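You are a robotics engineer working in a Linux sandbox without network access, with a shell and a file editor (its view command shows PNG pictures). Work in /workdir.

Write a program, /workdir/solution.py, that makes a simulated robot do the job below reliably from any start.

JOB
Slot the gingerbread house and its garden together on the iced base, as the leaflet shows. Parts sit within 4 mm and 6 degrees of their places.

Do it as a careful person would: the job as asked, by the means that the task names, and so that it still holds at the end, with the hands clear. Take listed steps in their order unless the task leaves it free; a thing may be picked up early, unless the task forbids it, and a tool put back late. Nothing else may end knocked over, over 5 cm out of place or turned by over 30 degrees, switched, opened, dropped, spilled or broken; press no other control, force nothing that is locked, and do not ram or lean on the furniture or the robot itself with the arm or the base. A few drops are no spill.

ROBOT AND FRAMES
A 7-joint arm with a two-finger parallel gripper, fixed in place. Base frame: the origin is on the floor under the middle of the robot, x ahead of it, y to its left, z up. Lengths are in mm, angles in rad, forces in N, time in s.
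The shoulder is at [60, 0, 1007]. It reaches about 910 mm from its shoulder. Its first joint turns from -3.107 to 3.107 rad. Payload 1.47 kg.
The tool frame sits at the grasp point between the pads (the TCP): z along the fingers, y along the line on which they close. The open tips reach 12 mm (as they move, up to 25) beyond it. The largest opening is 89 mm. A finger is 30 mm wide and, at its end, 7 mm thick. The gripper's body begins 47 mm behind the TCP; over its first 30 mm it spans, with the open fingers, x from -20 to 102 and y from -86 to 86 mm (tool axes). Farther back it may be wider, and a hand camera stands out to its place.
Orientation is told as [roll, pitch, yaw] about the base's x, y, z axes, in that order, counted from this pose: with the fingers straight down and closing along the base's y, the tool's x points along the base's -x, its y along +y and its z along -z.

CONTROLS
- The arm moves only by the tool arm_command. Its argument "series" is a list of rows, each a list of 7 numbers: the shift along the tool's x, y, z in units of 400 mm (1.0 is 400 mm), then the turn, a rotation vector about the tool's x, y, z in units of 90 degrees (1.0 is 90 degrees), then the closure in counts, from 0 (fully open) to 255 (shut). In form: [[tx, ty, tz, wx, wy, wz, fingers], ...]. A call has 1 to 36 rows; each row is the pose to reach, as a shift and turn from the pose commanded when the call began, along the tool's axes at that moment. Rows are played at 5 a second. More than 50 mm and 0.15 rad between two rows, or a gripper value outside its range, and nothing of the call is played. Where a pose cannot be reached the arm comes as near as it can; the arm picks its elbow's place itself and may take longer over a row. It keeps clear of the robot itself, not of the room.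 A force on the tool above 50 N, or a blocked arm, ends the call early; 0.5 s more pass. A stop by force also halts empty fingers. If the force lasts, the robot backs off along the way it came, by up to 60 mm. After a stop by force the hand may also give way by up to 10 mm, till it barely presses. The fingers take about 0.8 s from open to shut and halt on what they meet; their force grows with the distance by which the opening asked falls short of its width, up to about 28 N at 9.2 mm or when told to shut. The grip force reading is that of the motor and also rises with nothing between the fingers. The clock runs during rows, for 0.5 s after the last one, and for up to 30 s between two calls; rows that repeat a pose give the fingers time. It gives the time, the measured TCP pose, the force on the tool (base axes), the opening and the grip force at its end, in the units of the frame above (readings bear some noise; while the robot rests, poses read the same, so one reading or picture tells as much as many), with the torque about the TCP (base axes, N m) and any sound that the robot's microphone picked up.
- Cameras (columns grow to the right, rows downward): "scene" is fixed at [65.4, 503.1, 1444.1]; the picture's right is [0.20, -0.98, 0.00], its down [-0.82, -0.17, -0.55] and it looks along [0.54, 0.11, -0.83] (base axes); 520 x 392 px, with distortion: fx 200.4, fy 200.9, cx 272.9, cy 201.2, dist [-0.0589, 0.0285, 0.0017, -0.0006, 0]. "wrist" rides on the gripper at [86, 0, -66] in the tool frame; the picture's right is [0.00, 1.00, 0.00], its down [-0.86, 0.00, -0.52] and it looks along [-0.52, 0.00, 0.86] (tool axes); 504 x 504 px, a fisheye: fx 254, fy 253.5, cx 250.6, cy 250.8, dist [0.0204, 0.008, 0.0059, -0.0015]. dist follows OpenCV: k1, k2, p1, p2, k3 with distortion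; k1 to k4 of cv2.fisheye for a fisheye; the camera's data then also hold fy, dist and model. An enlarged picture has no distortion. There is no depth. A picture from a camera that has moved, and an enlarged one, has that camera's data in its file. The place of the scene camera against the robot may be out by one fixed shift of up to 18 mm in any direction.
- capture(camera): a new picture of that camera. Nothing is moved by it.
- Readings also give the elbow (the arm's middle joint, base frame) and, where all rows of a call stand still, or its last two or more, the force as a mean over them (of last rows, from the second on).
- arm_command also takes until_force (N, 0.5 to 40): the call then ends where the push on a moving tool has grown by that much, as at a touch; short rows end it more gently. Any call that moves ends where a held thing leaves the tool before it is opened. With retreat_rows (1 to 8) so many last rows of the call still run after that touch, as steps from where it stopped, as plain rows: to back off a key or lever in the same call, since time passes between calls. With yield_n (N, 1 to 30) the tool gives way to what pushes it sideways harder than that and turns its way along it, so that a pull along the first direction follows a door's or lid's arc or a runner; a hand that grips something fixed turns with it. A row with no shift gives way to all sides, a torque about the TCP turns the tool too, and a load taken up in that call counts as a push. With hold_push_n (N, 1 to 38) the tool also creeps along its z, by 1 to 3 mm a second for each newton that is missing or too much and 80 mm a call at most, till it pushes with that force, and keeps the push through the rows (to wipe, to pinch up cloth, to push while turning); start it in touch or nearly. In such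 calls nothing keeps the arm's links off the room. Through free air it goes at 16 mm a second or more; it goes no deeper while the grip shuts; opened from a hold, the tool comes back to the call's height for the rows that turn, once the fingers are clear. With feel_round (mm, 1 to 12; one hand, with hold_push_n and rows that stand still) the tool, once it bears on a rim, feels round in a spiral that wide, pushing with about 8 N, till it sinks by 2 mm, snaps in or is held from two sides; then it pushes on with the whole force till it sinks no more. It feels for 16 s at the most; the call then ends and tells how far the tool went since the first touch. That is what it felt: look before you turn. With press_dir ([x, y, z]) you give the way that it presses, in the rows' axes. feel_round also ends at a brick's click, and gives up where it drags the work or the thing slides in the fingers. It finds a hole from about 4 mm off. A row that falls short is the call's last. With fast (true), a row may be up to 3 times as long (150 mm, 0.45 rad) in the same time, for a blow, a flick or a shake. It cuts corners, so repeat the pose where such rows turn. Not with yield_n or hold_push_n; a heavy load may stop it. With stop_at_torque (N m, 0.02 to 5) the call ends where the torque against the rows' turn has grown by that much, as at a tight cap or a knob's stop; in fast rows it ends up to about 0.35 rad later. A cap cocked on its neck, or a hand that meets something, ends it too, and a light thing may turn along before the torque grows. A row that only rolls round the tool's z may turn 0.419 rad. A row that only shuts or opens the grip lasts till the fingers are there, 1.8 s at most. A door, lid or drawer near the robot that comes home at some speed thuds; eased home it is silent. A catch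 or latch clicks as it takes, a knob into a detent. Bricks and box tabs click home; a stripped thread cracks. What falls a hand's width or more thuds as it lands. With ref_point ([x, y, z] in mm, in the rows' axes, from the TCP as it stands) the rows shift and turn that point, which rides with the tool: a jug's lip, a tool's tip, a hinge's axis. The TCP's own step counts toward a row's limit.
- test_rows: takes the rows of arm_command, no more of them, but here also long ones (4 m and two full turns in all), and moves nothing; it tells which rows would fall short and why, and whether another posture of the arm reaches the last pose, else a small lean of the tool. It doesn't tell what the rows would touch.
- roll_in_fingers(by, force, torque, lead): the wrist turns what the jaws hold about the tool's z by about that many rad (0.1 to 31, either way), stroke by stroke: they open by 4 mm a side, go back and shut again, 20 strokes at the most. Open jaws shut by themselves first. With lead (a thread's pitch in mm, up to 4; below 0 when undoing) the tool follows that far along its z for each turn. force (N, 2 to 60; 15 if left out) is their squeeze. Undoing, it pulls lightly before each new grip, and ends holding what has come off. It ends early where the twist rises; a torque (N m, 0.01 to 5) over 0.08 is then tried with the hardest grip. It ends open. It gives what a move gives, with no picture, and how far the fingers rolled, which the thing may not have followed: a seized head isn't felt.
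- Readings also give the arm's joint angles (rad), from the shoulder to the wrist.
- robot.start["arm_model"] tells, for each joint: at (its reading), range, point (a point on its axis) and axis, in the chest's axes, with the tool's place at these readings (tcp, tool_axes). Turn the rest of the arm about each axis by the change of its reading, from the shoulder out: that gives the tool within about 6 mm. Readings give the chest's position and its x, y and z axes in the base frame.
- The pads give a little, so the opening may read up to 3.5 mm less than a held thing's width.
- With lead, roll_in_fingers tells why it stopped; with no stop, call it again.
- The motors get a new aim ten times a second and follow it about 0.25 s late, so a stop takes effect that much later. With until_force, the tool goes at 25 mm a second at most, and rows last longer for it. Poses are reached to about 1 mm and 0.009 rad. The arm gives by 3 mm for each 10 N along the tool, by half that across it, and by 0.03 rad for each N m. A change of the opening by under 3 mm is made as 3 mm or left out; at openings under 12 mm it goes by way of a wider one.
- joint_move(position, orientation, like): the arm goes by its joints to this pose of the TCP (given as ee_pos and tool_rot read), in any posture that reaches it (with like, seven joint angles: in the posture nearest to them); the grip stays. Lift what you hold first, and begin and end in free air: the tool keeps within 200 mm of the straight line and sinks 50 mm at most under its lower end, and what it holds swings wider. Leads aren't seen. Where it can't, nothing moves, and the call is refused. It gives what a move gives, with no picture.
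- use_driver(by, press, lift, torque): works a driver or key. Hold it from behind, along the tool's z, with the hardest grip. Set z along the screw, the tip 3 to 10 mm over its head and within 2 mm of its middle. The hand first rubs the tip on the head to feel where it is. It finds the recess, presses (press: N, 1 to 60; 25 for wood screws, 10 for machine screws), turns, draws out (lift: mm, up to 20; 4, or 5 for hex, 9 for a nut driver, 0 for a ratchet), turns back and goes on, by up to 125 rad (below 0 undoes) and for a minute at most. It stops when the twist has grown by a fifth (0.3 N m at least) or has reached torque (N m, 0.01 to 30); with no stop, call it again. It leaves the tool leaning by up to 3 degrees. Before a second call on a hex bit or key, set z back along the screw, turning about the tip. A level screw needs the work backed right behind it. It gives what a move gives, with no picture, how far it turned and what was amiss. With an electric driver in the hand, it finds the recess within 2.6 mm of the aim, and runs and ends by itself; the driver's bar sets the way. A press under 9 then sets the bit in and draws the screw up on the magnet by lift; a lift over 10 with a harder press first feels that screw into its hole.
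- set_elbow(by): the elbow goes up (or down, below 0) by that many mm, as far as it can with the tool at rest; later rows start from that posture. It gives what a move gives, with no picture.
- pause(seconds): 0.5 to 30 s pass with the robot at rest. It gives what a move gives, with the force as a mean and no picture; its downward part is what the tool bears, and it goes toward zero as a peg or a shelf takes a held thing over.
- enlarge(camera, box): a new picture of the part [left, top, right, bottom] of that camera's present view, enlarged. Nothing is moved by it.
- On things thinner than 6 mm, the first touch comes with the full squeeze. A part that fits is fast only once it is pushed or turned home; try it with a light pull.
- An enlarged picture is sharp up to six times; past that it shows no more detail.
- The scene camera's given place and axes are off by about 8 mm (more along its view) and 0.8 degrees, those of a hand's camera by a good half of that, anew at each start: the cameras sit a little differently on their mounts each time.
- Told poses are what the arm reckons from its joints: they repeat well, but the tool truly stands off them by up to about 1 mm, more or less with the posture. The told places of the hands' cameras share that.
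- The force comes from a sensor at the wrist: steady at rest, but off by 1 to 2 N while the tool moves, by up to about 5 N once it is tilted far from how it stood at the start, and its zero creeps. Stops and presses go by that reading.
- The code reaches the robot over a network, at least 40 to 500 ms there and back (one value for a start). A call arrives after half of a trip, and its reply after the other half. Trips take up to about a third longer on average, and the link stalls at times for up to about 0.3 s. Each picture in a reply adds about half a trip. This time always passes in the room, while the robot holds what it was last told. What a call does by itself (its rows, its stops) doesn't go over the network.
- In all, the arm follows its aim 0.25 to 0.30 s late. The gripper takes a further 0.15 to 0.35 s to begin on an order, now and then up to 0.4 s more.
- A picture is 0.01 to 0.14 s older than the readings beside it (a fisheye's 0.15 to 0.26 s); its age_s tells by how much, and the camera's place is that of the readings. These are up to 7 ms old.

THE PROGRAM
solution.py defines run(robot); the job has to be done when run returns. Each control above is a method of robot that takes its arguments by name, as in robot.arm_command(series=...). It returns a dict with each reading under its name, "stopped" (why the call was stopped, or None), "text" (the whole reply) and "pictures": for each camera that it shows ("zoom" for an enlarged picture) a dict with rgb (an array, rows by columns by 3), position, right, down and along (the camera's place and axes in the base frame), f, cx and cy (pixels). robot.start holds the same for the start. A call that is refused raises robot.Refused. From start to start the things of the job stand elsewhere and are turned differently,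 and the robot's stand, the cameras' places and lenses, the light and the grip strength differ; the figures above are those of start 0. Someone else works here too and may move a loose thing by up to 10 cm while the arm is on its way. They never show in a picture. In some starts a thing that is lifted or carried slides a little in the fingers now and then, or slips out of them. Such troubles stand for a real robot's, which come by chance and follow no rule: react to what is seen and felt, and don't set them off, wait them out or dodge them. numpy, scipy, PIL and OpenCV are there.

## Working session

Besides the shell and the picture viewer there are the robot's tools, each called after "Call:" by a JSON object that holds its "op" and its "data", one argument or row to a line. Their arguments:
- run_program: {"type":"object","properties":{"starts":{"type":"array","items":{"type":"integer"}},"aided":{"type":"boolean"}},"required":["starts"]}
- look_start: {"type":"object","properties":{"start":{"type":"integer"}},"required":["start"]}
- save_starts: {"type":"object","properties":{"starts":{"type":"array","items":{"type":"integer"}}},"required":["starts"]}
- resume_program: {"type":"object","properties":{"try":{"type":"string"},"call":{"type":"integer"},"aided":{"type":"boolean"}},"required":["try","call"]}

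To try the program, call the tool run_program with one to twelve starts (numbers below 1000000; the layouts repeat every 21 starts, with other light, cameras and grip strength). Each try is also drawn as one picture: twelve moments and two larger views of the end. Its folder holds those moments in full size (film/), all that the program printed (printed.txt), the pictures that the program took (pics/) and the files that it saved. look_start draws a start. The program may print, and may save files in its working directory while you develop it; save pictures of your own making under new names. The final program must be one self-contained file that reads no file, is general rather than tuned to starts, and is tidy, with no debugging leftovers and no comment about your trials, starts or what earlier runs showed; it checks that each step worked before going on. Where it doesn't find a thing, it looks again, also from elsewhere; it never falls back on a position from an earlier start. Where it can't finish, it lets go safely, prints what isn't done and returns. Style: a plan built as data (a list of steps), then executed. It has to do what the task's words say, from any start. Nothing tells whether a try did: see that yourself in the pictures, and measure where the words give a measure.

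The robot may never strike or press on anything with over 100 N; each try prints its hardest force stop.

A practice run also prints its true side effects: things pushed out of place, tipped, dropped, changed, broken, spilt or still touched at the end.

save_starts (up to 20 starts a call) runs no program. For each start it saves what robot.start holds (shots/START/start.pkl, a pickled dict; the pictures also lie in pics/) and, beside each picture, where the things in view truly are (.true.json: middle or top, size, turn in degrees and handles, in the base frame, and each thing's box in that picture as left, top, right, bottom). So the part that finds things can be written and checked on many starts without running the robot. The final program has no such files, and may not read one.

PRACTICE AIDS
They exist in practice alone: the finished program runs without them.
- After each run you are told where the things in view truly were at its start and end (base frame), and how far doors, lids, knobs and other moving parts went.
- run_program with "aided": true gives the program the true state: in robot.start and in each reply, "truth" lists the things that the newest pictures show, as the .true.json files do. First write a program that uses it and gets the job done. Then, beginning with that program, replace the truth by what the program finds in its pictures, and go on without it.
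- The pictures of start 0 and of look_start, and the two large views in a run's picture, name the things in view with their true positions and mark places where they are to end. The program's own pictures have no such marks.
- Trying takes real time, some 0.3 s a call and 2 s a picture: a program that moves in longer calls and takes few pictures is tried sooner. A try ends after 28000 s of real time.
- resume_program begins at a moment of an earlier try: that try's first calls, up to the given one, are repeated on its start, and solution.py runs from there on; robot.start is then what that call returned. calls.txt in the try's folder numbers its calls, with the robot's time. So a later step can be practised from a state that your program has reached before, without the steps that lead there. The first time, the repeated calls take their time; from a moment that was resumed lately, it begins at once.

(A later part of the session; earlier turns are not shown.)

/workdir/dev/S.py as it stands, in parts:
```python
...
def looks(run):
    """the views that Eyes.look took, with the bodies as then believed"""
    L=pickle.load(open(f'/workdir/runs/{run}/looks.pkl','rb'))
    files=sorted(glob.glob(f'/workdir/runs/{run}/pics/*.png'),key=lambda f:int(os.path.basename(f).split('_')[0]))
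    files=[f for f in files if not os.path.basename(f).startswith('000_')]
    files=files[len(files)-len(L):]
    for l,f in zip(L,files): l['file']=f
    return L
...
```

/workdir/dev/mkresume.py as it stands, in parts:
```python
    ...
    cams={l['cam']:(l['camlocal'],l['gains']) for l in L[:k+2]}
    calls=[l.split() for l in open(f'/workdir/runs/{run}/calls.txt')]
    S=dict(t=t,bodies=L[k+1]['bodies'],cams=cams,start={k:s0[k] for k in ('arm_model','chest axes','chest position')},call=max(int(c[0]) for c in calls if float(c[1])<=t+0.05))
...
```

Call:
{"op": "run_program", "data": {
  "starts": [172,173,174,175,176,177,178,179,180,181]
}}

```text
start 172: the program ran to its end; ended at 1395 s after 732 calls; force stops 0; side effects: none; picture: runs/055_start172/film.png
truly, at the start (base frame, mm): iced house base middle [526.0, 57.0, 750.0], turned -92.0 degrees; gingerbread side wall middle [665.0, 431.0, 780.0], turned -91.0 degrees; gingerbread gable middle [725.0, 430.0, 803.0], turned -91.0 degrees; dark tree half middle [606.0, 467.0, 782.0], turned -92.0 degrees; light tree half middle [603.0, 333.0, 787.0], turned -91.0 degrees; gingerbread fence middle [545.0, 435.0, 767.0], turned -91.0 degrees; gingerbread roof panel middle [588.0, -176.0, 772.0], turned -90.0 degrees; candy cane middle [475.0, -154.0, 782.0], turned -90.0 degrees; gingerbread side wall middle [662.0, 300.0, 780.0], turned -91.0 degrees; gingerbread gable middle [722.0, 298.0, 803.0], turned -91.0 degrees; dark tree half middle [604.0, 401.0, 782.0], turned -91.0 degrees; light tree half middle [601.0, 267.0, 787.0], turned -91.0 degrees; gingerbread fence middle [542.0, 303.0, 767.0], turned -91.0 degrees; gingerbread roof panel middle [588.0, -304.0, 772.0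], turned -90.0 degrees; candy cane middle [475.0, -214.0, 782.0], turned -90.0 degrees; chocolate door middle [489.0, 370.0, 773.0], turned -91.0 degrees
truly, at the end (base frame, mm): iced house base middle [526.0, 57.0, 750.0], turned -92.0 degrees; gingerbread side wall middle [564.0, 11.0, 783.0], turned -2.0 degrees; gingerbread gable middle [526.0, 57.0, 806.0], turned 88.0 degrees; dark tree half middle [488.0, -45.0, 785.0], turned 88.0 degrees; light tree half middle [494.0, 160.0, 790.0], turned -2.0 degrees; gingerbread fence middle [430.0, -18.0, 770.0], turned -92.0 degrees; gingerbread roof panel middle [566.0, 99.0, 840.0], turned 88.0 degrees; candy cane middle [469.0, 104.0, 784.0], turned 88.0 degrees; gingerbread side wall middle [567.0, 101.0, 783.0], turned -1.0 degrees; gingerbread gable middle [606.0, 55.0, 806.0], turned 89.0 degrees; dark tree half middle [494.0, 160.0, 785.0], turned -92.0 degrees; light tree half middle [488.0, -44.0, 790.0], turned -2.0 degrees; gingerbread fence middle [434.0, 138.0, 770.0], turned -92.0 degrees; gingerbread roof panel middle [564.0, 12.0, 840.0], turned 88.0 degrees; candy cane middle [467.0, 14.0, 784.0], turned -92.0 degrees; chocolate door middle [514.0, 57.0, 776.0], turned 88.0 degrees
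The house and its garden are built.

start 173: the program ran to its end; ended at 1247 s after 607 calls; force stops 0; side effects: none; picture: runs/055_start173/film.png
truly, at the start (base frame, mm): iced house base middle [510.0, 115.0, 750.0], turned -90.0 degrees; gingerbread side wall middle [594.0, 493.0, 780.0], turned -100.0 degrees; gingerbread gable middle [653.0, 482.0, 803.0], turned -100.0 degrees; dark tree half middle [542.0, 538.0, 782.0], turned -101.0 degrees; light tree half middle [517.0, 406.0, 787.0], turned -100.0 degrees; gingerbread fence middle [476.0, 515.0, 767.0], turned -100.0 degrees; gingerbread roof panel middle [520.0, -117.0, 772.0], turned -89.0 degrees; candy cane middle [406.0, -98.0, 782.0], turned -89.0 degrees; gingerbread side wall middle [570.0, 364.0, 780.0], turned -100.0 degrees; gingerbread gable middle [629.0, 353.0, 803.0], turned -100.0 degrees; dark tree half middle [530.0, 473.0, 782.0], turned -100.0 degrees; light tree half middle [505.0, 341.0, 787.0], turned -100.0 degrees; gingerbread fence middle [452.0, 385.0, 767.0], turned -100.0 degrees; gingerbread roof panel middle [523.0, -245.0, 772.0], turned -89.0 degrees; candy cane middle [408.0, -158.0, 782.0], turned -89.0 degrees; chocolate door middle [410.0, 460.0, 773.0], turned -100.0 degrees
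truly, at the end (base frame, mm): iced house base middle [510.0, 115.0, 750.0], turned -90.0 degrees; gingerbread side wall middle [551.0, 70.0, 783.0], turned -1.0 degrees; gingerbread gable middle [511.0, 115.0, 806.0], turned 89.0 degrees; dark tree half middle [475.0, 12.0, 785.0], turned -90.0 degrees; light tree half middle [476.0, 217.0, 790.0], turned -1.0 degrees; gingerbread fence middle [416.0, 38.0, 770.0], turned -91.0 degrees; gingerbread roof panel middle [551.0, 158.0, 840.0], turned 89.0 degrees; candy cane middle [452.0, 160.0, 784.0], turned 90.0 degrees; gingerbread side wall middle [551.0, 159.0, 783.0], turned 0.0 degrees; gingerbread gable middle [591.0, 114.0, 806.0], turned 89.0 degrees; dark tree half middle [476.0, 218.0, 785.0], turned -91.0 degrees; light tree half middle [475.0, 13.0, 790.0], turned 0.0 degrees; gingerbread fence middle [417.0, 192.0, 770.0], turned 89.0 degrees; gingerbread roof panel middle [550.0, 71.0, 840.0], turned 89.0 degrees; candy cane middle [452.0, 70.0, 784.0], turned -91.0 degrees; chocolate door middle [498.0, 114.0, 776.0], turned 90.0 degrees
The house and its garden are built.

start 174: the program ran to its end; ended at 2957 s after 1338 calls; force stops 0; side effects: none; picture: runs/055_start174/film.png
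truly, at the start (base frame, mm): iced house base middle [473.0, 120.0, 750.0], turned 180.0 degrees; gingerbread side wall middle [635.0, 463.0, 780.0], turned -93.0 degrees; gingerbread gable middle [695.0, 460.0, 803.0], turned -93.0 degrees; dark tree half middle [577.0, 500.0, 782.0], turned -93.0 degrees; light tree half middle [570.0, 366.0, 787.0], turned -93.0 degrees; gingerbread fence middle [515.0, 469.0, 767.0], turned -93.0 degrees; gingerbread roof panel middle [519.0, -117.0, 772.0], turned -94.0 degrees; candy cane middle [408.0, -87.0, 782.0], turned -94.0 degrees; gingerbread side wall middle [628.0, 331.0, 780.0], turned -93.0 degrees; gingerbread gable middle [688.0, 328.0, 803.0], turned -93.0 degrees; dark tree half middle [574.0, 434.0, 782.0], turned -93.0 degrees; light tree half middle [566.0, 300.0, 787.0], turned -93.0 degrees; gingerbread fence middle [508.0, 338.0, 767.0], turned -93.0 degrees; gingerbread roof panel middle [510.0, -245.0, 772.0], turned -94.0 degrees; candy cane middle [404.0, -147.0, 782.0], turned -94.0 degrees; chocolate door middle [457.0, 407.0, 773.0], turned -93.0 degrees
truly, at the end (base frame, mm): iced house base middle [473.0, 120.0, 750.0], turned 180.0 degrees; gingerbread side wall middle [428.0, 80.0, 783.0], turned 90.0 degrees; gingerbread gable middle [470.0, 119.0, 810.0], turned 0.0 degrees; dark tree half middle [371.0, 156.0, 785.0], turned 0.0 degrees; light tree half middle [575.0, 155.0, 790.0], turned -90.0 degrees; gingerbread fence middle [396.0, 215.0, 770.0], turned 179.0 degrees; gingerbread roof panel middle [514.0, 77.0, 845.0], turned 6.0 degrees; candy cane middle [519.0, 178.0, 784.0], turned -1.0 degrees; gingerbread side wall middle [517.0, 81.0, 788.0], turned -90.0 degrees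; gingerbread gable middle [472.0, 39.0, 807.0], turned 0.0 degrees; dark tree half middle [576.0, 155.0, 785.0], turned 180.0 degrees; light tree half middle [372.0, 156.0, 790.0], turned 90.0 degrees; gingerbread fence middle [552.0, 214.0, 770.0], turned 180.0 degrees; gingerbread roof panel middle [426.0, 78.0, 841.0], turned 2.0 degrees; candy cane middle [428.0, 179.0, 784.0], turned -180.0 degrees; chocolate door middle [473.0, 133.0, 776.0], turned 180.0 degrees
Not in place: right roof panel, chimney.

start 175: the program ran to its end; ended at 2199 s after 1221 calls; force stops 0; side effects: none; picture: runs/055_start175/film.png
truly, at the start (base frame, mm): iced house base middle [448.0, 396.0, 750.0], turned -40.0 degrees; gingerbread side wall middle [159.0, 724.0, 780.0], turned -21.0 degrees; gingerbread gable middle [180.0, 780.0, 803.0], turned -21.0 degrees; dark tree half middle [106.0, 680.0, 782.0], turned -21.0 degrees; light tree half middle [232.0, 633.0, 787.0], turned -21.0 degrees; gingerbread fence middle [117.0, 612.0, 767.0], turned -21.0 degrees; gingerbread roof panel middle [694.0, 230.0, 772.0], turned -48.0 degrees; candy cane middle [595.0, 170.0, 782.0], turned -48.0 degrees; gingerbread side wall middle [283.0, 677.0, 780.0], turned -21.0 degrees; gingerbread gable middle [304.0, 734.0, 803.0], turned -21.0 degrees; dark tree half middle [168.0, 656.0, 782.0], turned -21.0 degrees; light tree half middle [293.0, 609.0, 787.0], turned -21.0 degrees; gingerbread fence middle [240.0, 565.0, 767.0], turned -21.0 degrees; gingerbread roof panel middle [780.0, 134.0, 772.0], turned -48.0 degrees; candy cane middle [635.0, 126.0, 782.0], turned -48.0 degrees; chocolate door middle [159.0, 537.0, 773.0], turned -21.0 degrees
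truly, at the end (base frame, mm): iced house base middle [448.0, 396.0, 750.0], turned -40.0 degrees; gingerbread side wall middle [509.0, 398.0, 783.0], turned -130.0 degrees; gingerbread gable middle [448.0, 396.0, 806.0], turned -40.0 degrees; dark tree half middle [504.0, 303.0, 785.0], turned 141.0 degrees; light tree half middle [348.0, 434.0, 790.0], turned 50.0 degrees; gingerbread fence middle [448.0, 274.0, 770.0], turned -40.0 degrees; gingerbread roof panel middle [441.0, 455.0, 840.0], turned -40.0 degrees; candy cane middle [376.0, 379.0, 785.0], turned 140.0 degrees; gingerbread side wall middle [440.0, 455.0, 783.0], turned 50.0 degrees; gingerbread gable middle [500.0, 457.0, 806.0], turned 140.0 degrees; dark tree half middle [347.0, 435.0, 785.0], turned -40.0 degrees; light tree half middle [505.0, 304.0, 790.0], turned 51.0 degrees; gingerbread fence middle [328.0, 373.0, 770.0], turned 141.0 degrees; gingerbread roof panel middle [507.0, 398.0, 840.0], turned -40.0 degrees; candy cane middle [446.0, 323.0, 784.0], turned -40.0 degrees; chocolate door middle [440.0, 387.0, 776.0], turned -40.0 degrees
The house and its garden are built.

start 176: the program ran to its end; ended at 1359 s after 642 calls; force stops 0; side effects: none; picture: runs/055_start176/film.png
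truly, at the start (base frame, mm): iced house base middle [530.0, 199.0, 750.0], turned -53.0 degrees; gingerbread side wall middle [385.0, 606.0, 780.0], turned -57.0 degrees; gingerbread gable middle [435.0, 639.0, 803.0], turned -57.0 degrees; dark tree half middle [316.0, 602.0, 782.0], turned -57.0 degrees; light tree half middle [389.0, 490.0, 787.0], turned -57.0 degrees; gingerbread fence middle [284.0, 541.0, 767.0], turned -57.0 degrees; gingerbread roof panel middle [752.0, 79.0, 772.0], turned -45.0 degrees; candy cane middle [657.0, 15.0, 782.0], turned -45.0 degrees; gingerbread side wall middle [457.0, 495.0, 780.0], turned -57.0 degrees; gingerbread gable middle [507.0, 528.0, 803.0], turned -57.0 degrees; dark tree half middle [352.0, 547.0, 782.0], turned -57.0 degrees; light tree half middle [425.0, 434.0, 787.0], turned -57.0 degrees; gingerbread fence middle [356.0, 430.0, 767.0], turned -57.0 degrees; gingerbread roof panel middle [843.0, -11.0, 772.0], turned -45.0 degrees; candy cane middle [699.0, -27.0, 782.0], turned -45.0 degrees; chocolate door middle [274.0, 455.0, 773.0], turned -57.0 degrees
truly, at the end (base frame, mm): iced house base middle [530.0, 199.0, 750.0], turned -53.0 degrees; gingerbread side wall middle [590.0, 188.0, 783.0], turned 38.0 degrees; gingerbread gable middle [530.0, 200.0, 806.0], turned -53.0 degrees; dark tree half middle [565.0, 97.0, 785.0], turned 127.0 degrees; light tree half middle [441.0, 259.0, 790.0], turned 37.0 degrees; gingerbread fence middle [503.0, 80.0, 770.0], turned -53.0 degrees; gingerbread roof panel middle [536.0, 259.0, 840.0], turned 127.0 degrees; candy cane middle [457.0, 200.0, 784.0], turned 128.0 degrees; gingerbread side wall middle [535.0, 259.0, 783.0], turned 38.0 degrees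; gingerbread gable middle [594.0, 249.0, 806.0], turned 127.0 degrees; dark tree half middle [440.0, 260.0, 785.0], turned -53.0 degrees; light tree half middle [565.0, 97.0, 790.0], turned 37.0 degrees; gingerbread fence middle [408.0, 205.0, 770.0], turned -53.0 degrees; gingerbread roof panel middle [588.0, 189.0, 840.0], turned -53.0 degrees; candy cane middle [512.0, 129.0, 784.0], turned -53.0 degrees; chocolate door middle [521.0, 193.0, 776.0], turned -53.0 degrees
The house and its garden are built.

start 177: the program ran to its end; ended at 1322 s after 673 calls; force stops 0; side effects: none; picture: runs/055_start177/film.png
truly, at the start (base frame, mm): iced house base middle [378.0, 401.0, 750.0], turned -145.0 degrees; gingerbread side wall middle [191.0, 764.0, 780.0], turned -65.0 degrees; gingerbread gable middle [246.0, 789.0, 803.0], turned -65.0 degrees; dark tree half middle [122.0, 770.0, 782.0], turned -65.0 degrees; light tree half middle [178.0, 648.0, 787.0], turned -65.0 degrees; gingerbread fence middle [82.0, 714.0, 767.0], turned -65.0 degrees; gingerbread roof panel middle [606.0, 294.0, 772.0], turned -45.0 degrees; candy cane middle [510.0, 230.0, 782.0], turned -45.0 degrees; gingerbread side wall middle [246.0, 644.0, 780.0], turned -65.0 degrees; gingerbread gable middle [301.0, 669.0, 803.0], turned -65.0 degrees; dark tree half middle [150.0, 710.0, 782.0], turned -65.0 degrees; light tree half middle [206.0, 588.0, 787.0], turned -65.0 degrees; gingerbread fence middle [137.0, 594.0, 767.0], turned -65.0 degrees; gingerbread roof panel middle [696.0, 203.0, 772.0], turned -45.0 degrees; candy cane middle [553.0, 187.0, 782.0], turned -45.0 degrees; chocolate door middle [60.0, 631.0, 773.0], turned -65.0 degrees
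truly, at the end (base frame, mm): iced house base middle [378.0, 401.0, 750.0], turned -145.0 degrees; gingerbread side wall middle [365.0, 342.0, 783.0], turned 125.0 degrees; gingerbread gable middle [378.0, 401.0, 806.0], turned 35.0 degrees; dark tree half middle [274.0, 370.0, 785.0], turned 36.0 degrees; light tree half middle [441.0, 488.0, 790.0], turned 126.0 degrees; gingerbread fence middle [261.0, 432.0, 770.0], turned 36.0 degrees; gingerbread roof panel middle [437.0, 393.0, 840.0], turned -145.0 degrees; candy cane middle [382.0, 473.0, 784.0], turned 36.0 degrees; gingerbread side wall middle [438.0, 394.0, 783.0], turned -55.0 degrees; gingerbread gable middle [424.0, 336.0, 806.0], turned 35.0 degrees; dark tree half middle [441.0, 488.0, 785.0], turned 36.0 degrees; light tree half middle [274.0, 370.0, 790.0], turned -54.0 degrees; gingerbread fence middle [387.0, 522.0, 770.0], turned -144.0 degrees; gingerbread roof panel middle [365.0, 344.0, 840.0], turned -145.0 degrees; candy cane middle [308.0, 421.0, 784.0], turned -144.0 degrees; chocolate door middle [371.0, 410.0, 776.0], turned -144.0 degrees
The house and its garden are built.

start 178: the program ran to its end; ended at 1236 s after 674 calls; force stops 0; side effects: none; picture: runs/055_start178/film.png
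truly, at the start (base frame, mm): iced house base middle [448.0, 328.0, 750.0], turned -45.0 degrees; gingerbread side wall middle [199.0, 680.0, 780.0], turned -22.0 degrees; gingerbread gable middle [221.0, 736.0, 803.0], turned -22.0 degrees; dark tree half middle [145.0, 637.0, 782.0], turned -22.0 degrees; light tree half middle [270.0, 587.0, 787.0], turned -22.0 degrees; gingerbread fence middle [155.0, 568.0, 767.0], turned -22.0 degrees; gingerbread roof panel middle [652.0, 189.0, 772.0], turned -43.0 degrees; candy cane middle [559.0, 121.0, 782.0], turned -43.0 degrees; gingerbread side wall middle [322.0, 631.0, 780.0], turned -22.0 degrees; gingerbread gable middle [344.0, 687.0, 803.0], turned -22.0 degrees; dark tree half middle [207.0, 612.0, 782.0], turned -22.0 degrees; light tree half middle [331.0, 563.0, 787.0], turned -22.0 degrees; gingerbread fence middle [278.0, 520.0, 767.0], turned -22.0 degrees; gingerbread roof panel middle [746.0, 103.0, 772.0], turned -43.0 degrees; candy cane middle [603.0, 81.0, 782.0], turned -43.0 degrees; chocolate door middle [196.0, 493.0, 773.0], turned -22.0 degrees
truly, at the end (base frame, mm): iced house base middle [448.0, 328.0, 750.0], turned -45.0 degrees; gingerbread side wall middle [508.0, 324.0, 783.0], turned 45.0 degrees; gingerbread gable middle [448.0, 328.0, 806.0], turned 135.0 degrees; dark tree half middle [496.0, 231.0, 785.0], turned 135.0 degrees; light tree half middle [351.0, 376.0, 790.0], turned 45.0 degrees; gingerbread fence middle [436.0, 207.0, 770.0], turned 135.0 degrees; gingerbread roof panel middle [445.0, 386.0, 840.0], turned 135.0 degrees; candy cane middle [375.0, 319.0, 784.0], turned 134.0 degrees; gingerbread gable middle [504.0, 384.0, 806.0], turned -45.0 degrees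; dark tree half middle [351.0, 375.0, 785.0], turned -46.0 degrees; light tree half middle [495.0, 231.0, 790.0], turned 45.0 degrees; gingerbread fence middle [327.0, 317.0, 770.0], turned 135.0 degrees; gingerbread roof panel middle [507.0, 326.0, 840.0], turned 135.0 degrees; candy cane middle [439.0, 255.0, 784.0], turned -45.0 degrees; chocolate door middle [439.0, 319.0, 776.0], turned -46.0 degrees; sugar snowman middle [419.0, 457.0, 781.0], turned -43.0 degrees
The house and its garden are built.

start 179: the program ran to its end; ended at 3327 s after 972 calls; force stops 0; side effects: none; picture: runs/055_start179/film.png
truly, at the start (base frame, mm): iced house base middle [453.0, 329.0, 750.0], turned -48.0 degrees; gingerbread side wall middle [262.0, 673.0, 780.0], turned -43.0 degrees; gingerbread gable middle [303.0, 717.0, 803.0], turned -43.0 degrees; dark tree half middle [196.0, 653.0, 782.0], turned -43.0 degrees; light tree half middle [293.0, 561.0, 787.0], turned -43.0 degrees; gingerbread fence middle [179.0, 586.0, 767.0], turned -43.0 degrees; gingerbread roof panel middle [649.0, 157.0, 772.0], turned -34.0 degrees; candy cane middle [567.0, 76.0, 782.0], turned -34.0 degrees; gingerbread side wall middle [358.0, 582.0, 780.0], turned -43.0 degrees; gingerbread gable middle [399.0, 626.0, 803.0], turned -43.0 degrees; dark tree half middle [244.0, 607.0, 782.0], turned -43.0 degrees; light tree half middle [341.0, 516.0, 787.0], turned -43.0 degrees; gingerbread fence middle [275.0, 495.0, 767.0], turned -43.0 degrees; gingerbread roof panel middle [755.0, 84.0, 772.0], turned -34.0 degrees; candy cane middle [616.0, 42.0, 782.0], turned -34.0 degrees; chocolate door middle [190.0, 500.0, 773.0], turned -43.0 degrees
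truly, at the end (base frame, mm): iced house base middle [453.0, 329.0, 750.0], turned -48.0 degrees; gingerbread side wall middle [513.0, 323.0, 783.0], turned 42.0 degrees; gingerbread gable middle [453.0, 329.0, 806.0], turned 132.0 degrees; dark tree half middle [192.0, 625.0, 782.0], turned -44.0 degrees; light tree half middle [288.0, 531.0, 787.0], turned -44.0 degrees; gingerbread fence middle [175.0, 558.0, 767.0], turned -44.0 degrees; gingerbread roof panel middle [453.0, 387.0, 840.0], turned -48.0 degrees; candy cane middle [567.0, 76.0, 782.0], turned -34.0 degrees; gingerbread side wall middle [453.0, 389.0, 783.0], turned -138.0 degrees; gingerbread gable middle [513.0, 383.0, 806.0], turned -47.0 degrees; dark tree half middle [239.0, 578.0, 782.0], turned -44.0 degrees; light tree half middle [335.0, 485.0, 787.0], turned -44.0 degrees; gingerbread fence middle [270.0, 465.0, 767.0], turned -44.0 degrees; gingerbread roof panel middle [581.0, 242.0, 755.0], turned 132.0 degrees; candy cane middle [616.0, 42.0, 782.0], turned -34.0 degrees; chocolate door middle [444.0, 321.0, 776.0], turned -47.0 degrees
Stopped: the chimney can't be put in its place.
Not in place: chimney, left dark tree half, right dark tree half, left light tree half, right light tree half, left candy cane, right candy cane, left fence, right fence.

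start 180: the program ran to its end; ended at 1548 s after 820 calls; force stops 0; side effects: none; picture: runs/055_start180/film.png
truly, at the start (base frame, mm): iced house base middle [411.0, 411.0, 750.0], turned -51.0 degrees; gingerbread side wall middle [164.0, 746.0, 780.0], turned -33.0 degrees; gingerbread gable middle [197.0, 796.0, 803.0], turned -33.0 degrees; dark tree half middle [103.0, 714.0, 782.0], turned -33.0 degrees; light tree half middle [216.0, 641.0, 787.0], turned -33.0 degrees; gingerbread fence middle [100.0, 645.0, 767.0], turned -33.0 degrees; gingerbread roof panel middle [640.0, 280.0, 772.0], turned -47.0 degrees; candy cane middle [542.0, 219.0, 782.0], turned -47.0 degrees; gingerbread side wall middle [275.0, 674.0, 780.0], turned -33.0 degrees; gingerbread gable middle [308.0, 725.0, 803.0], turned -33.0 degrees; dark tree half middle [159.0, 678.0, 782.0], turned -33.0 degrees; light tree half middle [272.0, 606.0, 787.0], turned -33.0 degrees; gingerbread fence middle [211.0, 573.0, 767.0], turned -33.0 degrees; gingerbread roof panel middle [727.0, 186.0, 772.0], turned -47.0 degrees; candy cane middle [583.0, 176.0, 782.0], turned -47.0 degrees; chocolate door middle [125.0, 563.0, 773.0], turned -33.0 degrees
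truly, at the end (base frame, mm): iced house base middle [411.0, 411.0, 750.0], turned -51.0 degrees; gingerbread side wall middle [470.0, 401.0, 783.0], turned -141.0 degrees; gingerbread gable middle [411.0, 411.0, 806.0], turned -52.0 degrees; dark tree half middle [448.0, 309.0, 785.0], turned -52.0 degrees; light tree half middle [320.0, 469.0, 790.0], turned 38.0 degrees; gingerbread fence middle [387.0, 292.0, 770.0], turned 128.0 degrees; gingerbread roof panel middle [415.0, 469.0, 840.0], turned 128.0 degrees; candy cane middle [338.0, 410.0, 784.0], turned 129.0 degrees; gingerbread side wall middle [414.0, 471.0, 783.0], turned -141.0 degrees; gingerbread gable middle [473.0, 460.0, 806.0], turned 128.0 degrees; dark tree half middle [319.0, 469.0, 785.0], turned -52.0 degrees; light tree half middle [448.0, 310.0, 790.0], turned 38.0 degrees; gingerbread fence middle [289.0, 414.0, 770.0], turned 129.0 degrees; gingerbread roof panel middle [469.0, 401.0, 840.0], turned -52.0 degrees; candy cane middle [394.0, 339.0, 784.0], turned -51.0 degrees; chocolate door middle [402.0, 403.0, 776.0], turned 128.0 degrees
The house and its garden are built.

start 181: the program ran to its end; ended at 1163 s after 611 calls; force stops 0; side effects: none; picture: runs/055_start181/film.png
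truly, at the start (base frame, mm): iced house base middle [450.0, 322.0, 750.0], turned -49.0 degrees; gingerbread side wall middle [245.0, 676.0, 780.0], turned -39.0 degrees; gingerbread gable middle [283.0, 723.0, 803.0], turned -39.0 degrees; dark tree half middle [181.0, 651.0, 782.0], turned -39.0 degrees; light tree half middle [285.0, 567.0, 787.0], turned -39.0 degrees; gingerbread fence middle [169.0, 583.0, 767.0], turned -39.0 degrees; gingerbread roof panel middle [675.0, 171.0, 772.0], turned -46.0 degrees; candy cane middle [579.0, 108.0, 782.0], turned -46.0 degrees; gingerbread side wall middle [347.0, 593.0, 780.0], turned -39.0 degrees; gingerbread gable middle [385.0, 640.0, 803.0], turned -39.0 degrees; dark tree half middle [232.0, 610.0, 782.0], turned -39.0 degrees; light tree half middle [336.0, 525.0, 787.0], turned -39.0 degrees; gingerbread fence middle [272.0, 500.0, 767.0], turned -39.0 degrees; gingerbread roof panel middle [765.0, 79.0, 772.0], turned -46.0 degrees; candy cane middle [621.0, 65.0, 782.0], turned -46.0 degrees; chocolate door middle [186.0, 499.0, 773.0], turned -39.0 degrees
truly, at the end (base frame, mm): iced house base middle [450.0, 322.0, 750.0], turned -49.0 degrees; gingerbread side wall middle [510.0, 315.0, 783.0], turned 42.0 degrees; gingerbread gable middle [450.0, 322.0, 806.0], turned -48.0 degrees; dark tree half middle [491.0, 222.0, 785.0], turned 132.0 degrees; light tree half middle [357.0, 376.0, 790.0], turned 41.0 degrees; gingerbread fence middle [431.0, 202.0, 770.0], turned 131.0 degrees; gingerbread roof panel middle [451.0, 381.0, 840.0], turned 132.0 degrees; candy cane middle [377.0, 318.0, 784.0], turned 131.0 degrees; gingerbread side wall middle [451.0, 383.0, 783.0], turned 42.0 degrees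; gingerbread gable middle [510.0, 376.0, 806.0], turned -48.0 degrees; dark tree half middle [356.0, 376.0, 785.0], turned -49.0 degrees; light tree half middle [491.0, 222.0, 790.0], turned 41.0 degrees; gingerbread fence middle [328.0, 318.0, 770.0], turned 131.0 degrees; gingerbread roof panel middle [508.0, 316.0, 840.0], turned -48.0 degrees; candy cane middle [436.0, 250.0, 784.0], turned -49.0 degrees; chocolate door middle [441.0, 315.0, 776.0], turned -49.0 degrees
The house and its garden are built.
```

View /workdir/runs/055_start174/film.png

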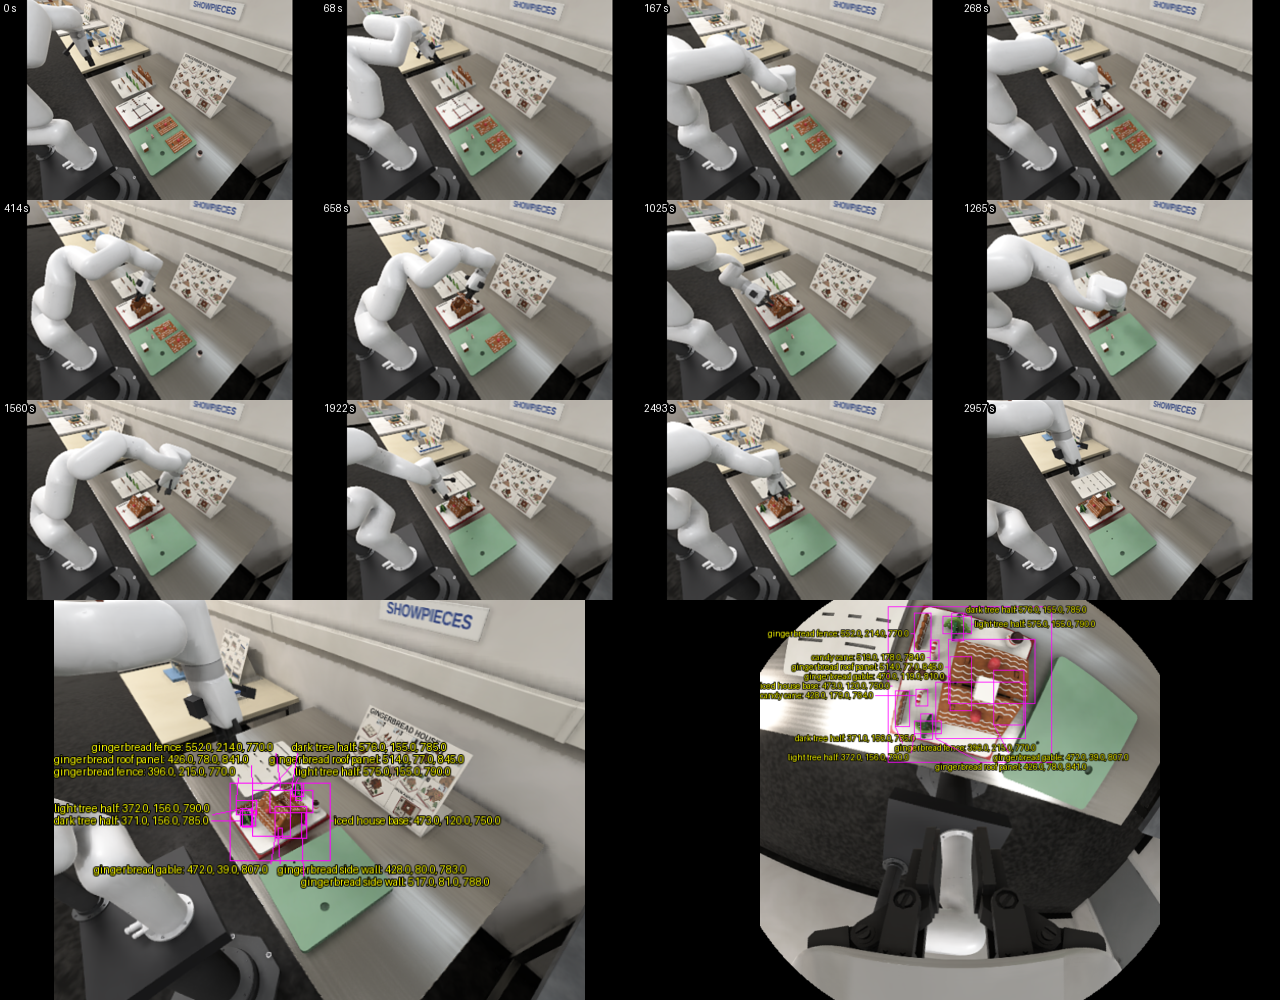

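View /workdir/runs/055_start179/film.png

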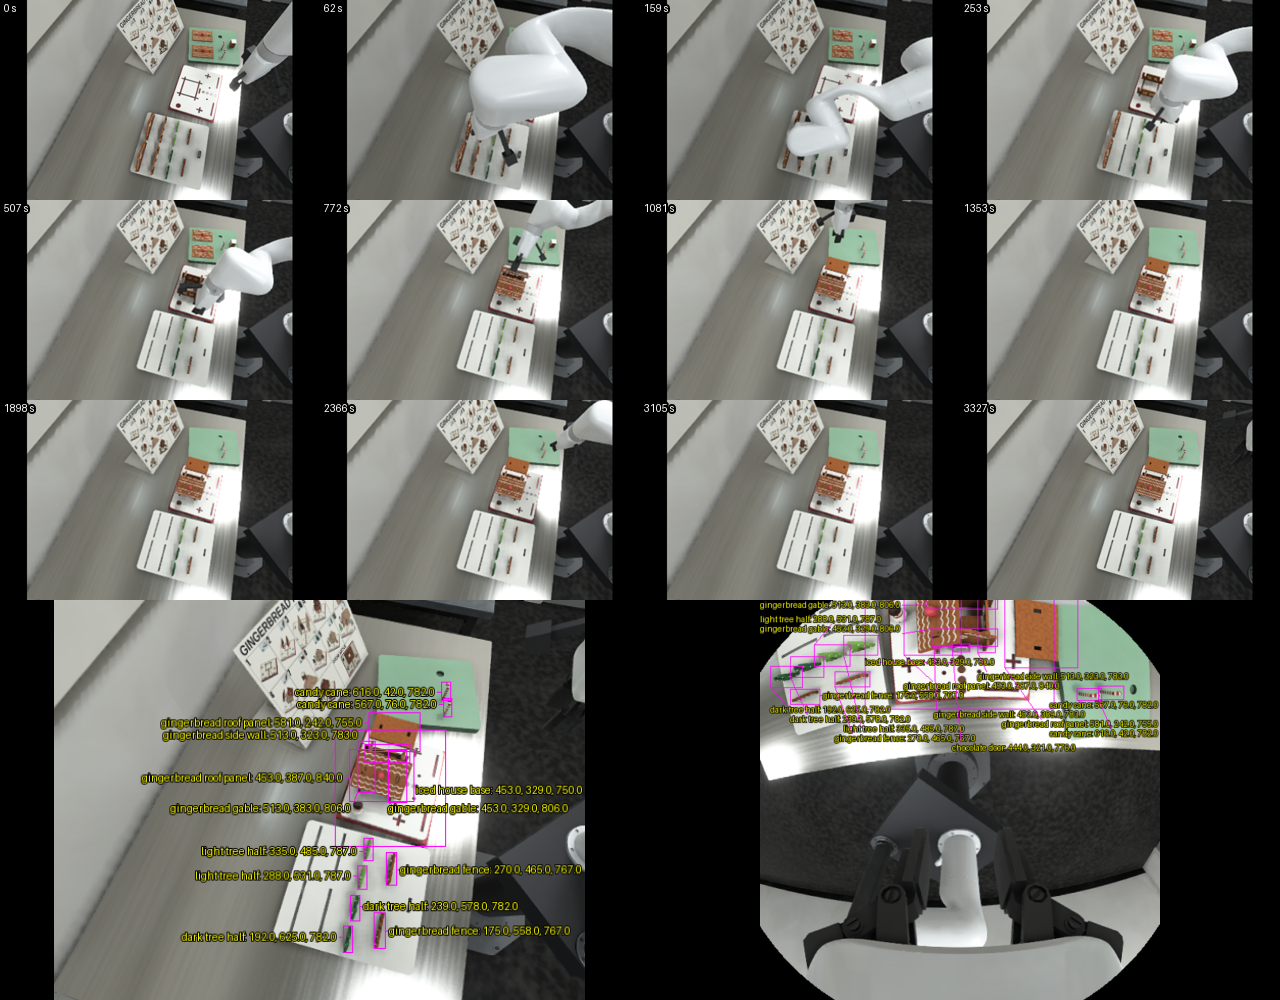

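```bash
cd /workdir; ls runs/055_start174 runs/055_start174/film; head -5 runs/055_start174/calls.txt | cut -c1-200; for s in 174 179 175; do echo == $s; grep -iE "left the|stopp|thud|slip" runs/055_start$s/calls.txt | cut -c1-110 | head -8; done; cat dev/pics.py; ls runs/055_start174/pics | head -6
```

```text
runs/055_start174:
calls.txt
film
film.png
pics
printed.txt
solution.py

runs/055_start174/film:
00_0s.png
01_68s.png
02_167s.png
03_268s.png
04_414s.png
05_658s.png
06_1025s.png
07_1265s.png
08_1560s.png
09_1922s.png
10_2493s.png
11_2957s.png
1 2.0 s arm_command
2 8.9 s arm_command
3 10.8 s arm_command
4 11.2 s capture
5 13.4 s joint_move
== 174
== 179
== 175
"""pics.py run t0 t1 [max] : a sheet of the pictures taken between two times"""
exec(open('/workdir/dev/S.py').read())
L=[l for l in looks(sys.argv[1]) if float(sys.argv[2])<=l['t']<=float(sys.argv[3])][:int(sys.argv[4]) if len(sys.argv)>4 else 8]
ims=[]
for l in L:
    im=cv2.resize(cv2.imread(l['file']),(400,400)); cv2.putText(im,'%.0f %s'%(l['t'],l['cam']),(4,16),0,0.55,(0,255,255),2); ims.append(im)
while len(ims)%4: ims.append(ims[0]*0)
cv2.imwrite('/workdir/v/a.png',np.vstack([np.hstack(ims[k:k+4]) for k in range(0,len(ims),4)]))
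000_scene.json
000_scene.png
000_wrist.json
000_wrist.png
005_wrist.json
005_wrist.png
```

```bash
cd /workdir && cat > dev/sheet.py <<'E'
"""sheet.py run t0 t1 [max] [size]: pictures of a run without logs"""
import sys,glob,os,cv2,numpy as np
run,t0,t1=sys.argv[1],float(sys.argv[2]),float(sys.argv[3]); n=int(sys.argv[4]) if len(sys.argv)>4 else 20; s=int(sys.argv[5]) if len(sys.argv)>5 else 300
T={int(l.split()[0]):float(l.split()[1]) for l in open(f'/workdir/runs/{run}/calls.txt')}
F=sorted((int(os.path.basename(f).split('_')[0]),f) for f in glob.glob(f'/workdir/runs/{run}/pics/*.png'))
F=[(k,f) for k,f in F if t0<=T.get(k,0)<=t1]; print(len(F),'pictures')
if len(F)>n: F=[F[int(i)] for i in np.linspace(0,len(F)-1,n)]
ims=[]
for k,f in F:
    im=cv2.resize(cv2.imread(f),(s,s),interpolation=cv2.INTER_AREA); cv2.putText(im,'%d %.0fs'%(k,T.get(k,0)),(4,16),0,0.55,(0,255,255),2); ims.append(im)
c=1500//s
while len(ims)%c: ims.append(ims[0]*0)
cv2.imwrite(sys.argv[6] if len(sys.argv)>6 else '/workdir/v/a.png',np.vstack([np.hstack(ims[k:k+c]) for k in range(0,len(ims),c)]))
E
python3 dev/sheet.py 055_start179 640 900 25 300 v/a.png; python3 dev/sheet.py 055_start174 560 1100 30 250 v/b.png
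```

```text
20 pictures
78 pictures
```

View /workdir/v/a.png

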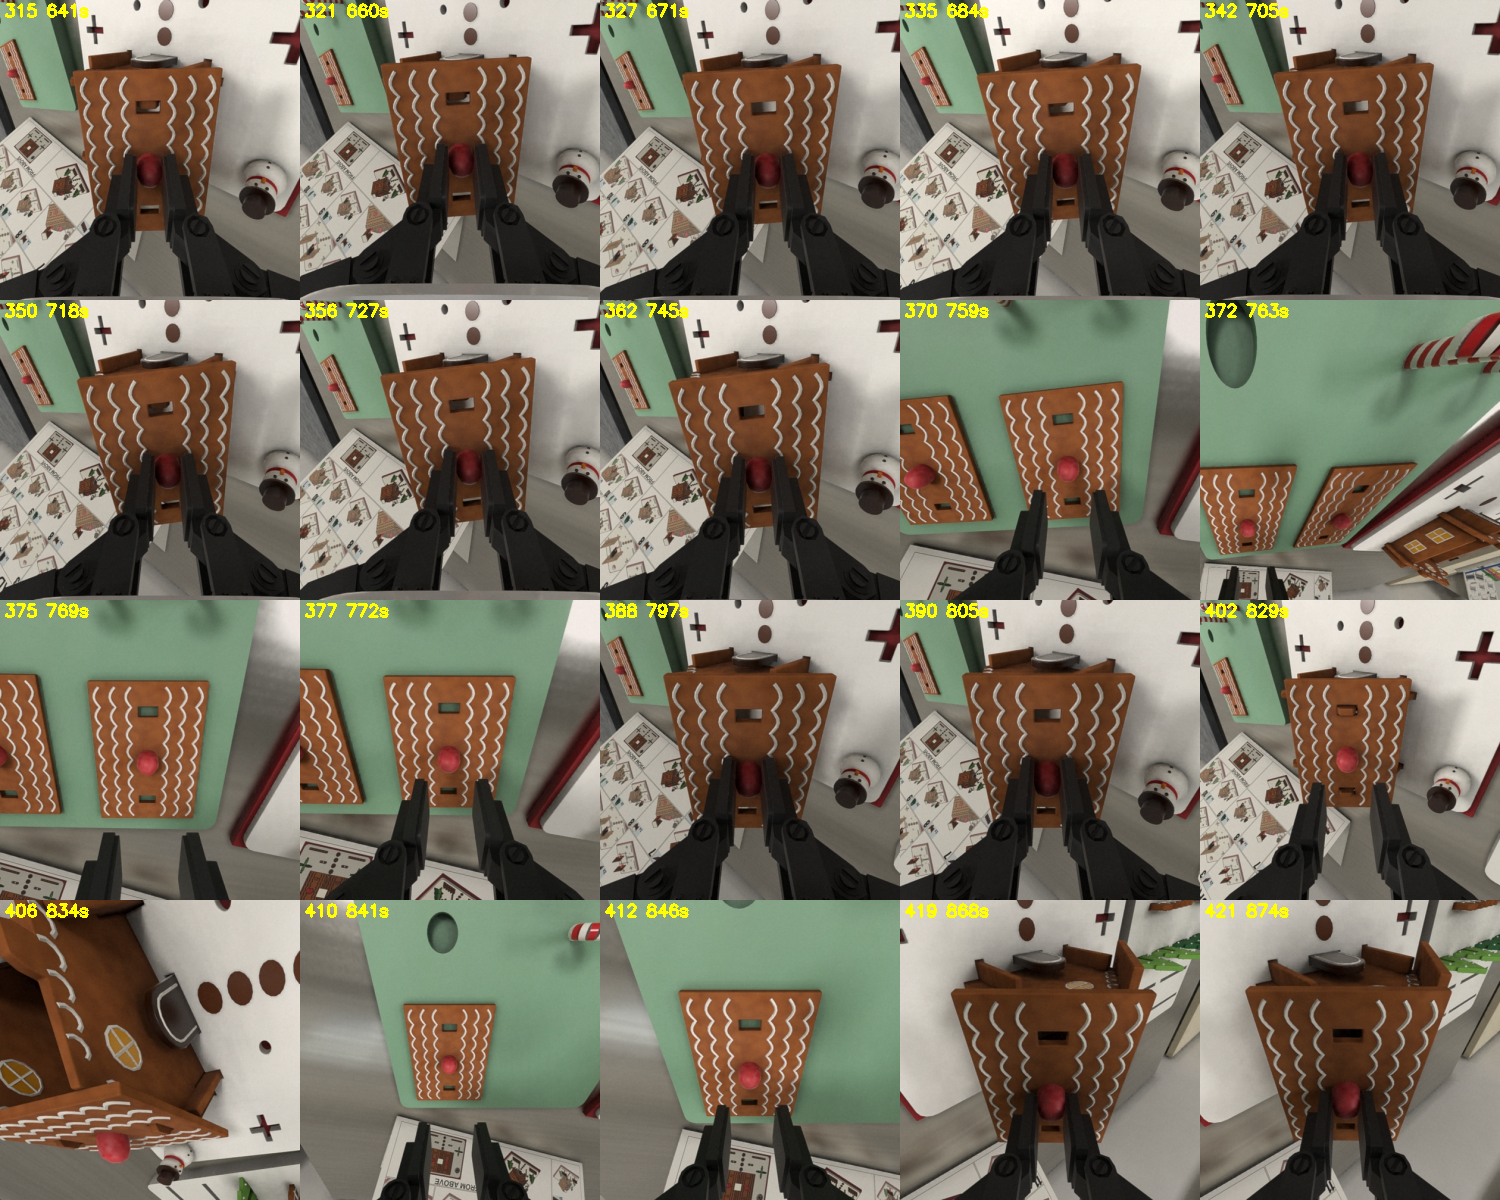

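View /workdir/v/b.png

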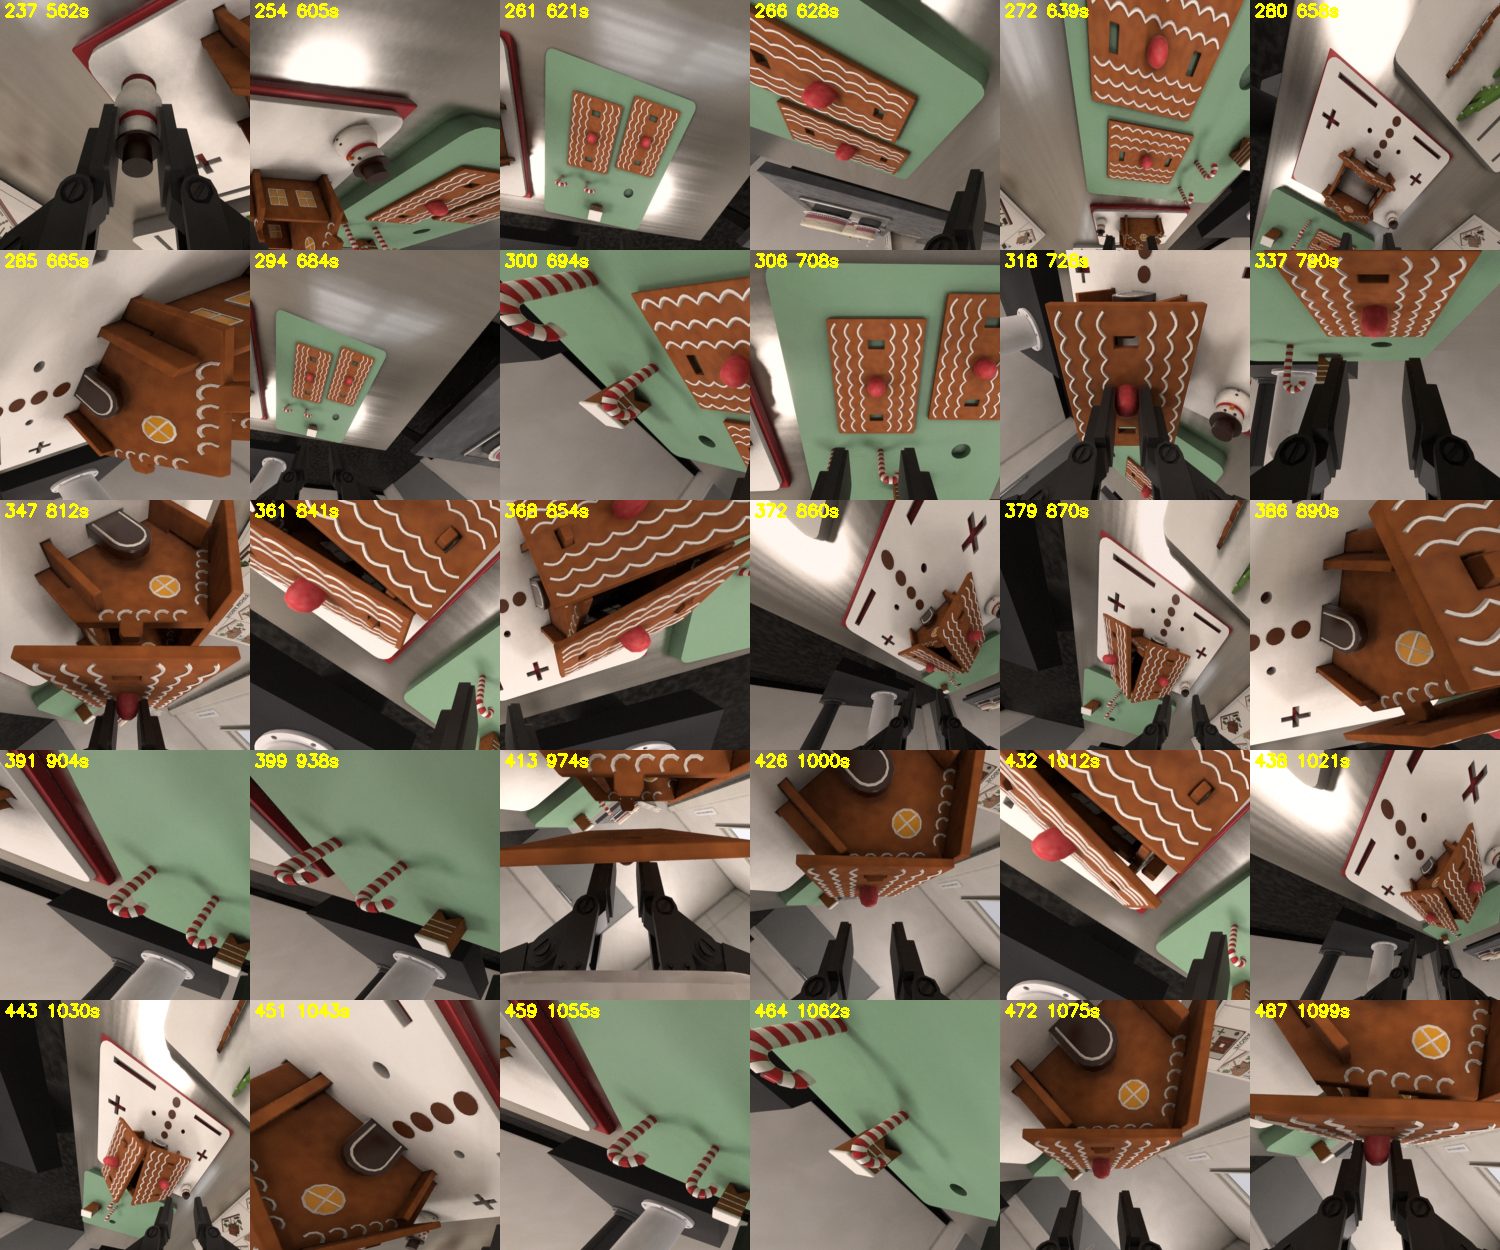

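```bash
cd /workdir && python3 dev/sheet.py 055_start179 870 1080 20 300 v/a.png; python3 dev/sheet.py 055_start174 130 470 30 250 v/b.png
```

```text
8 pictures
38 pictures
```

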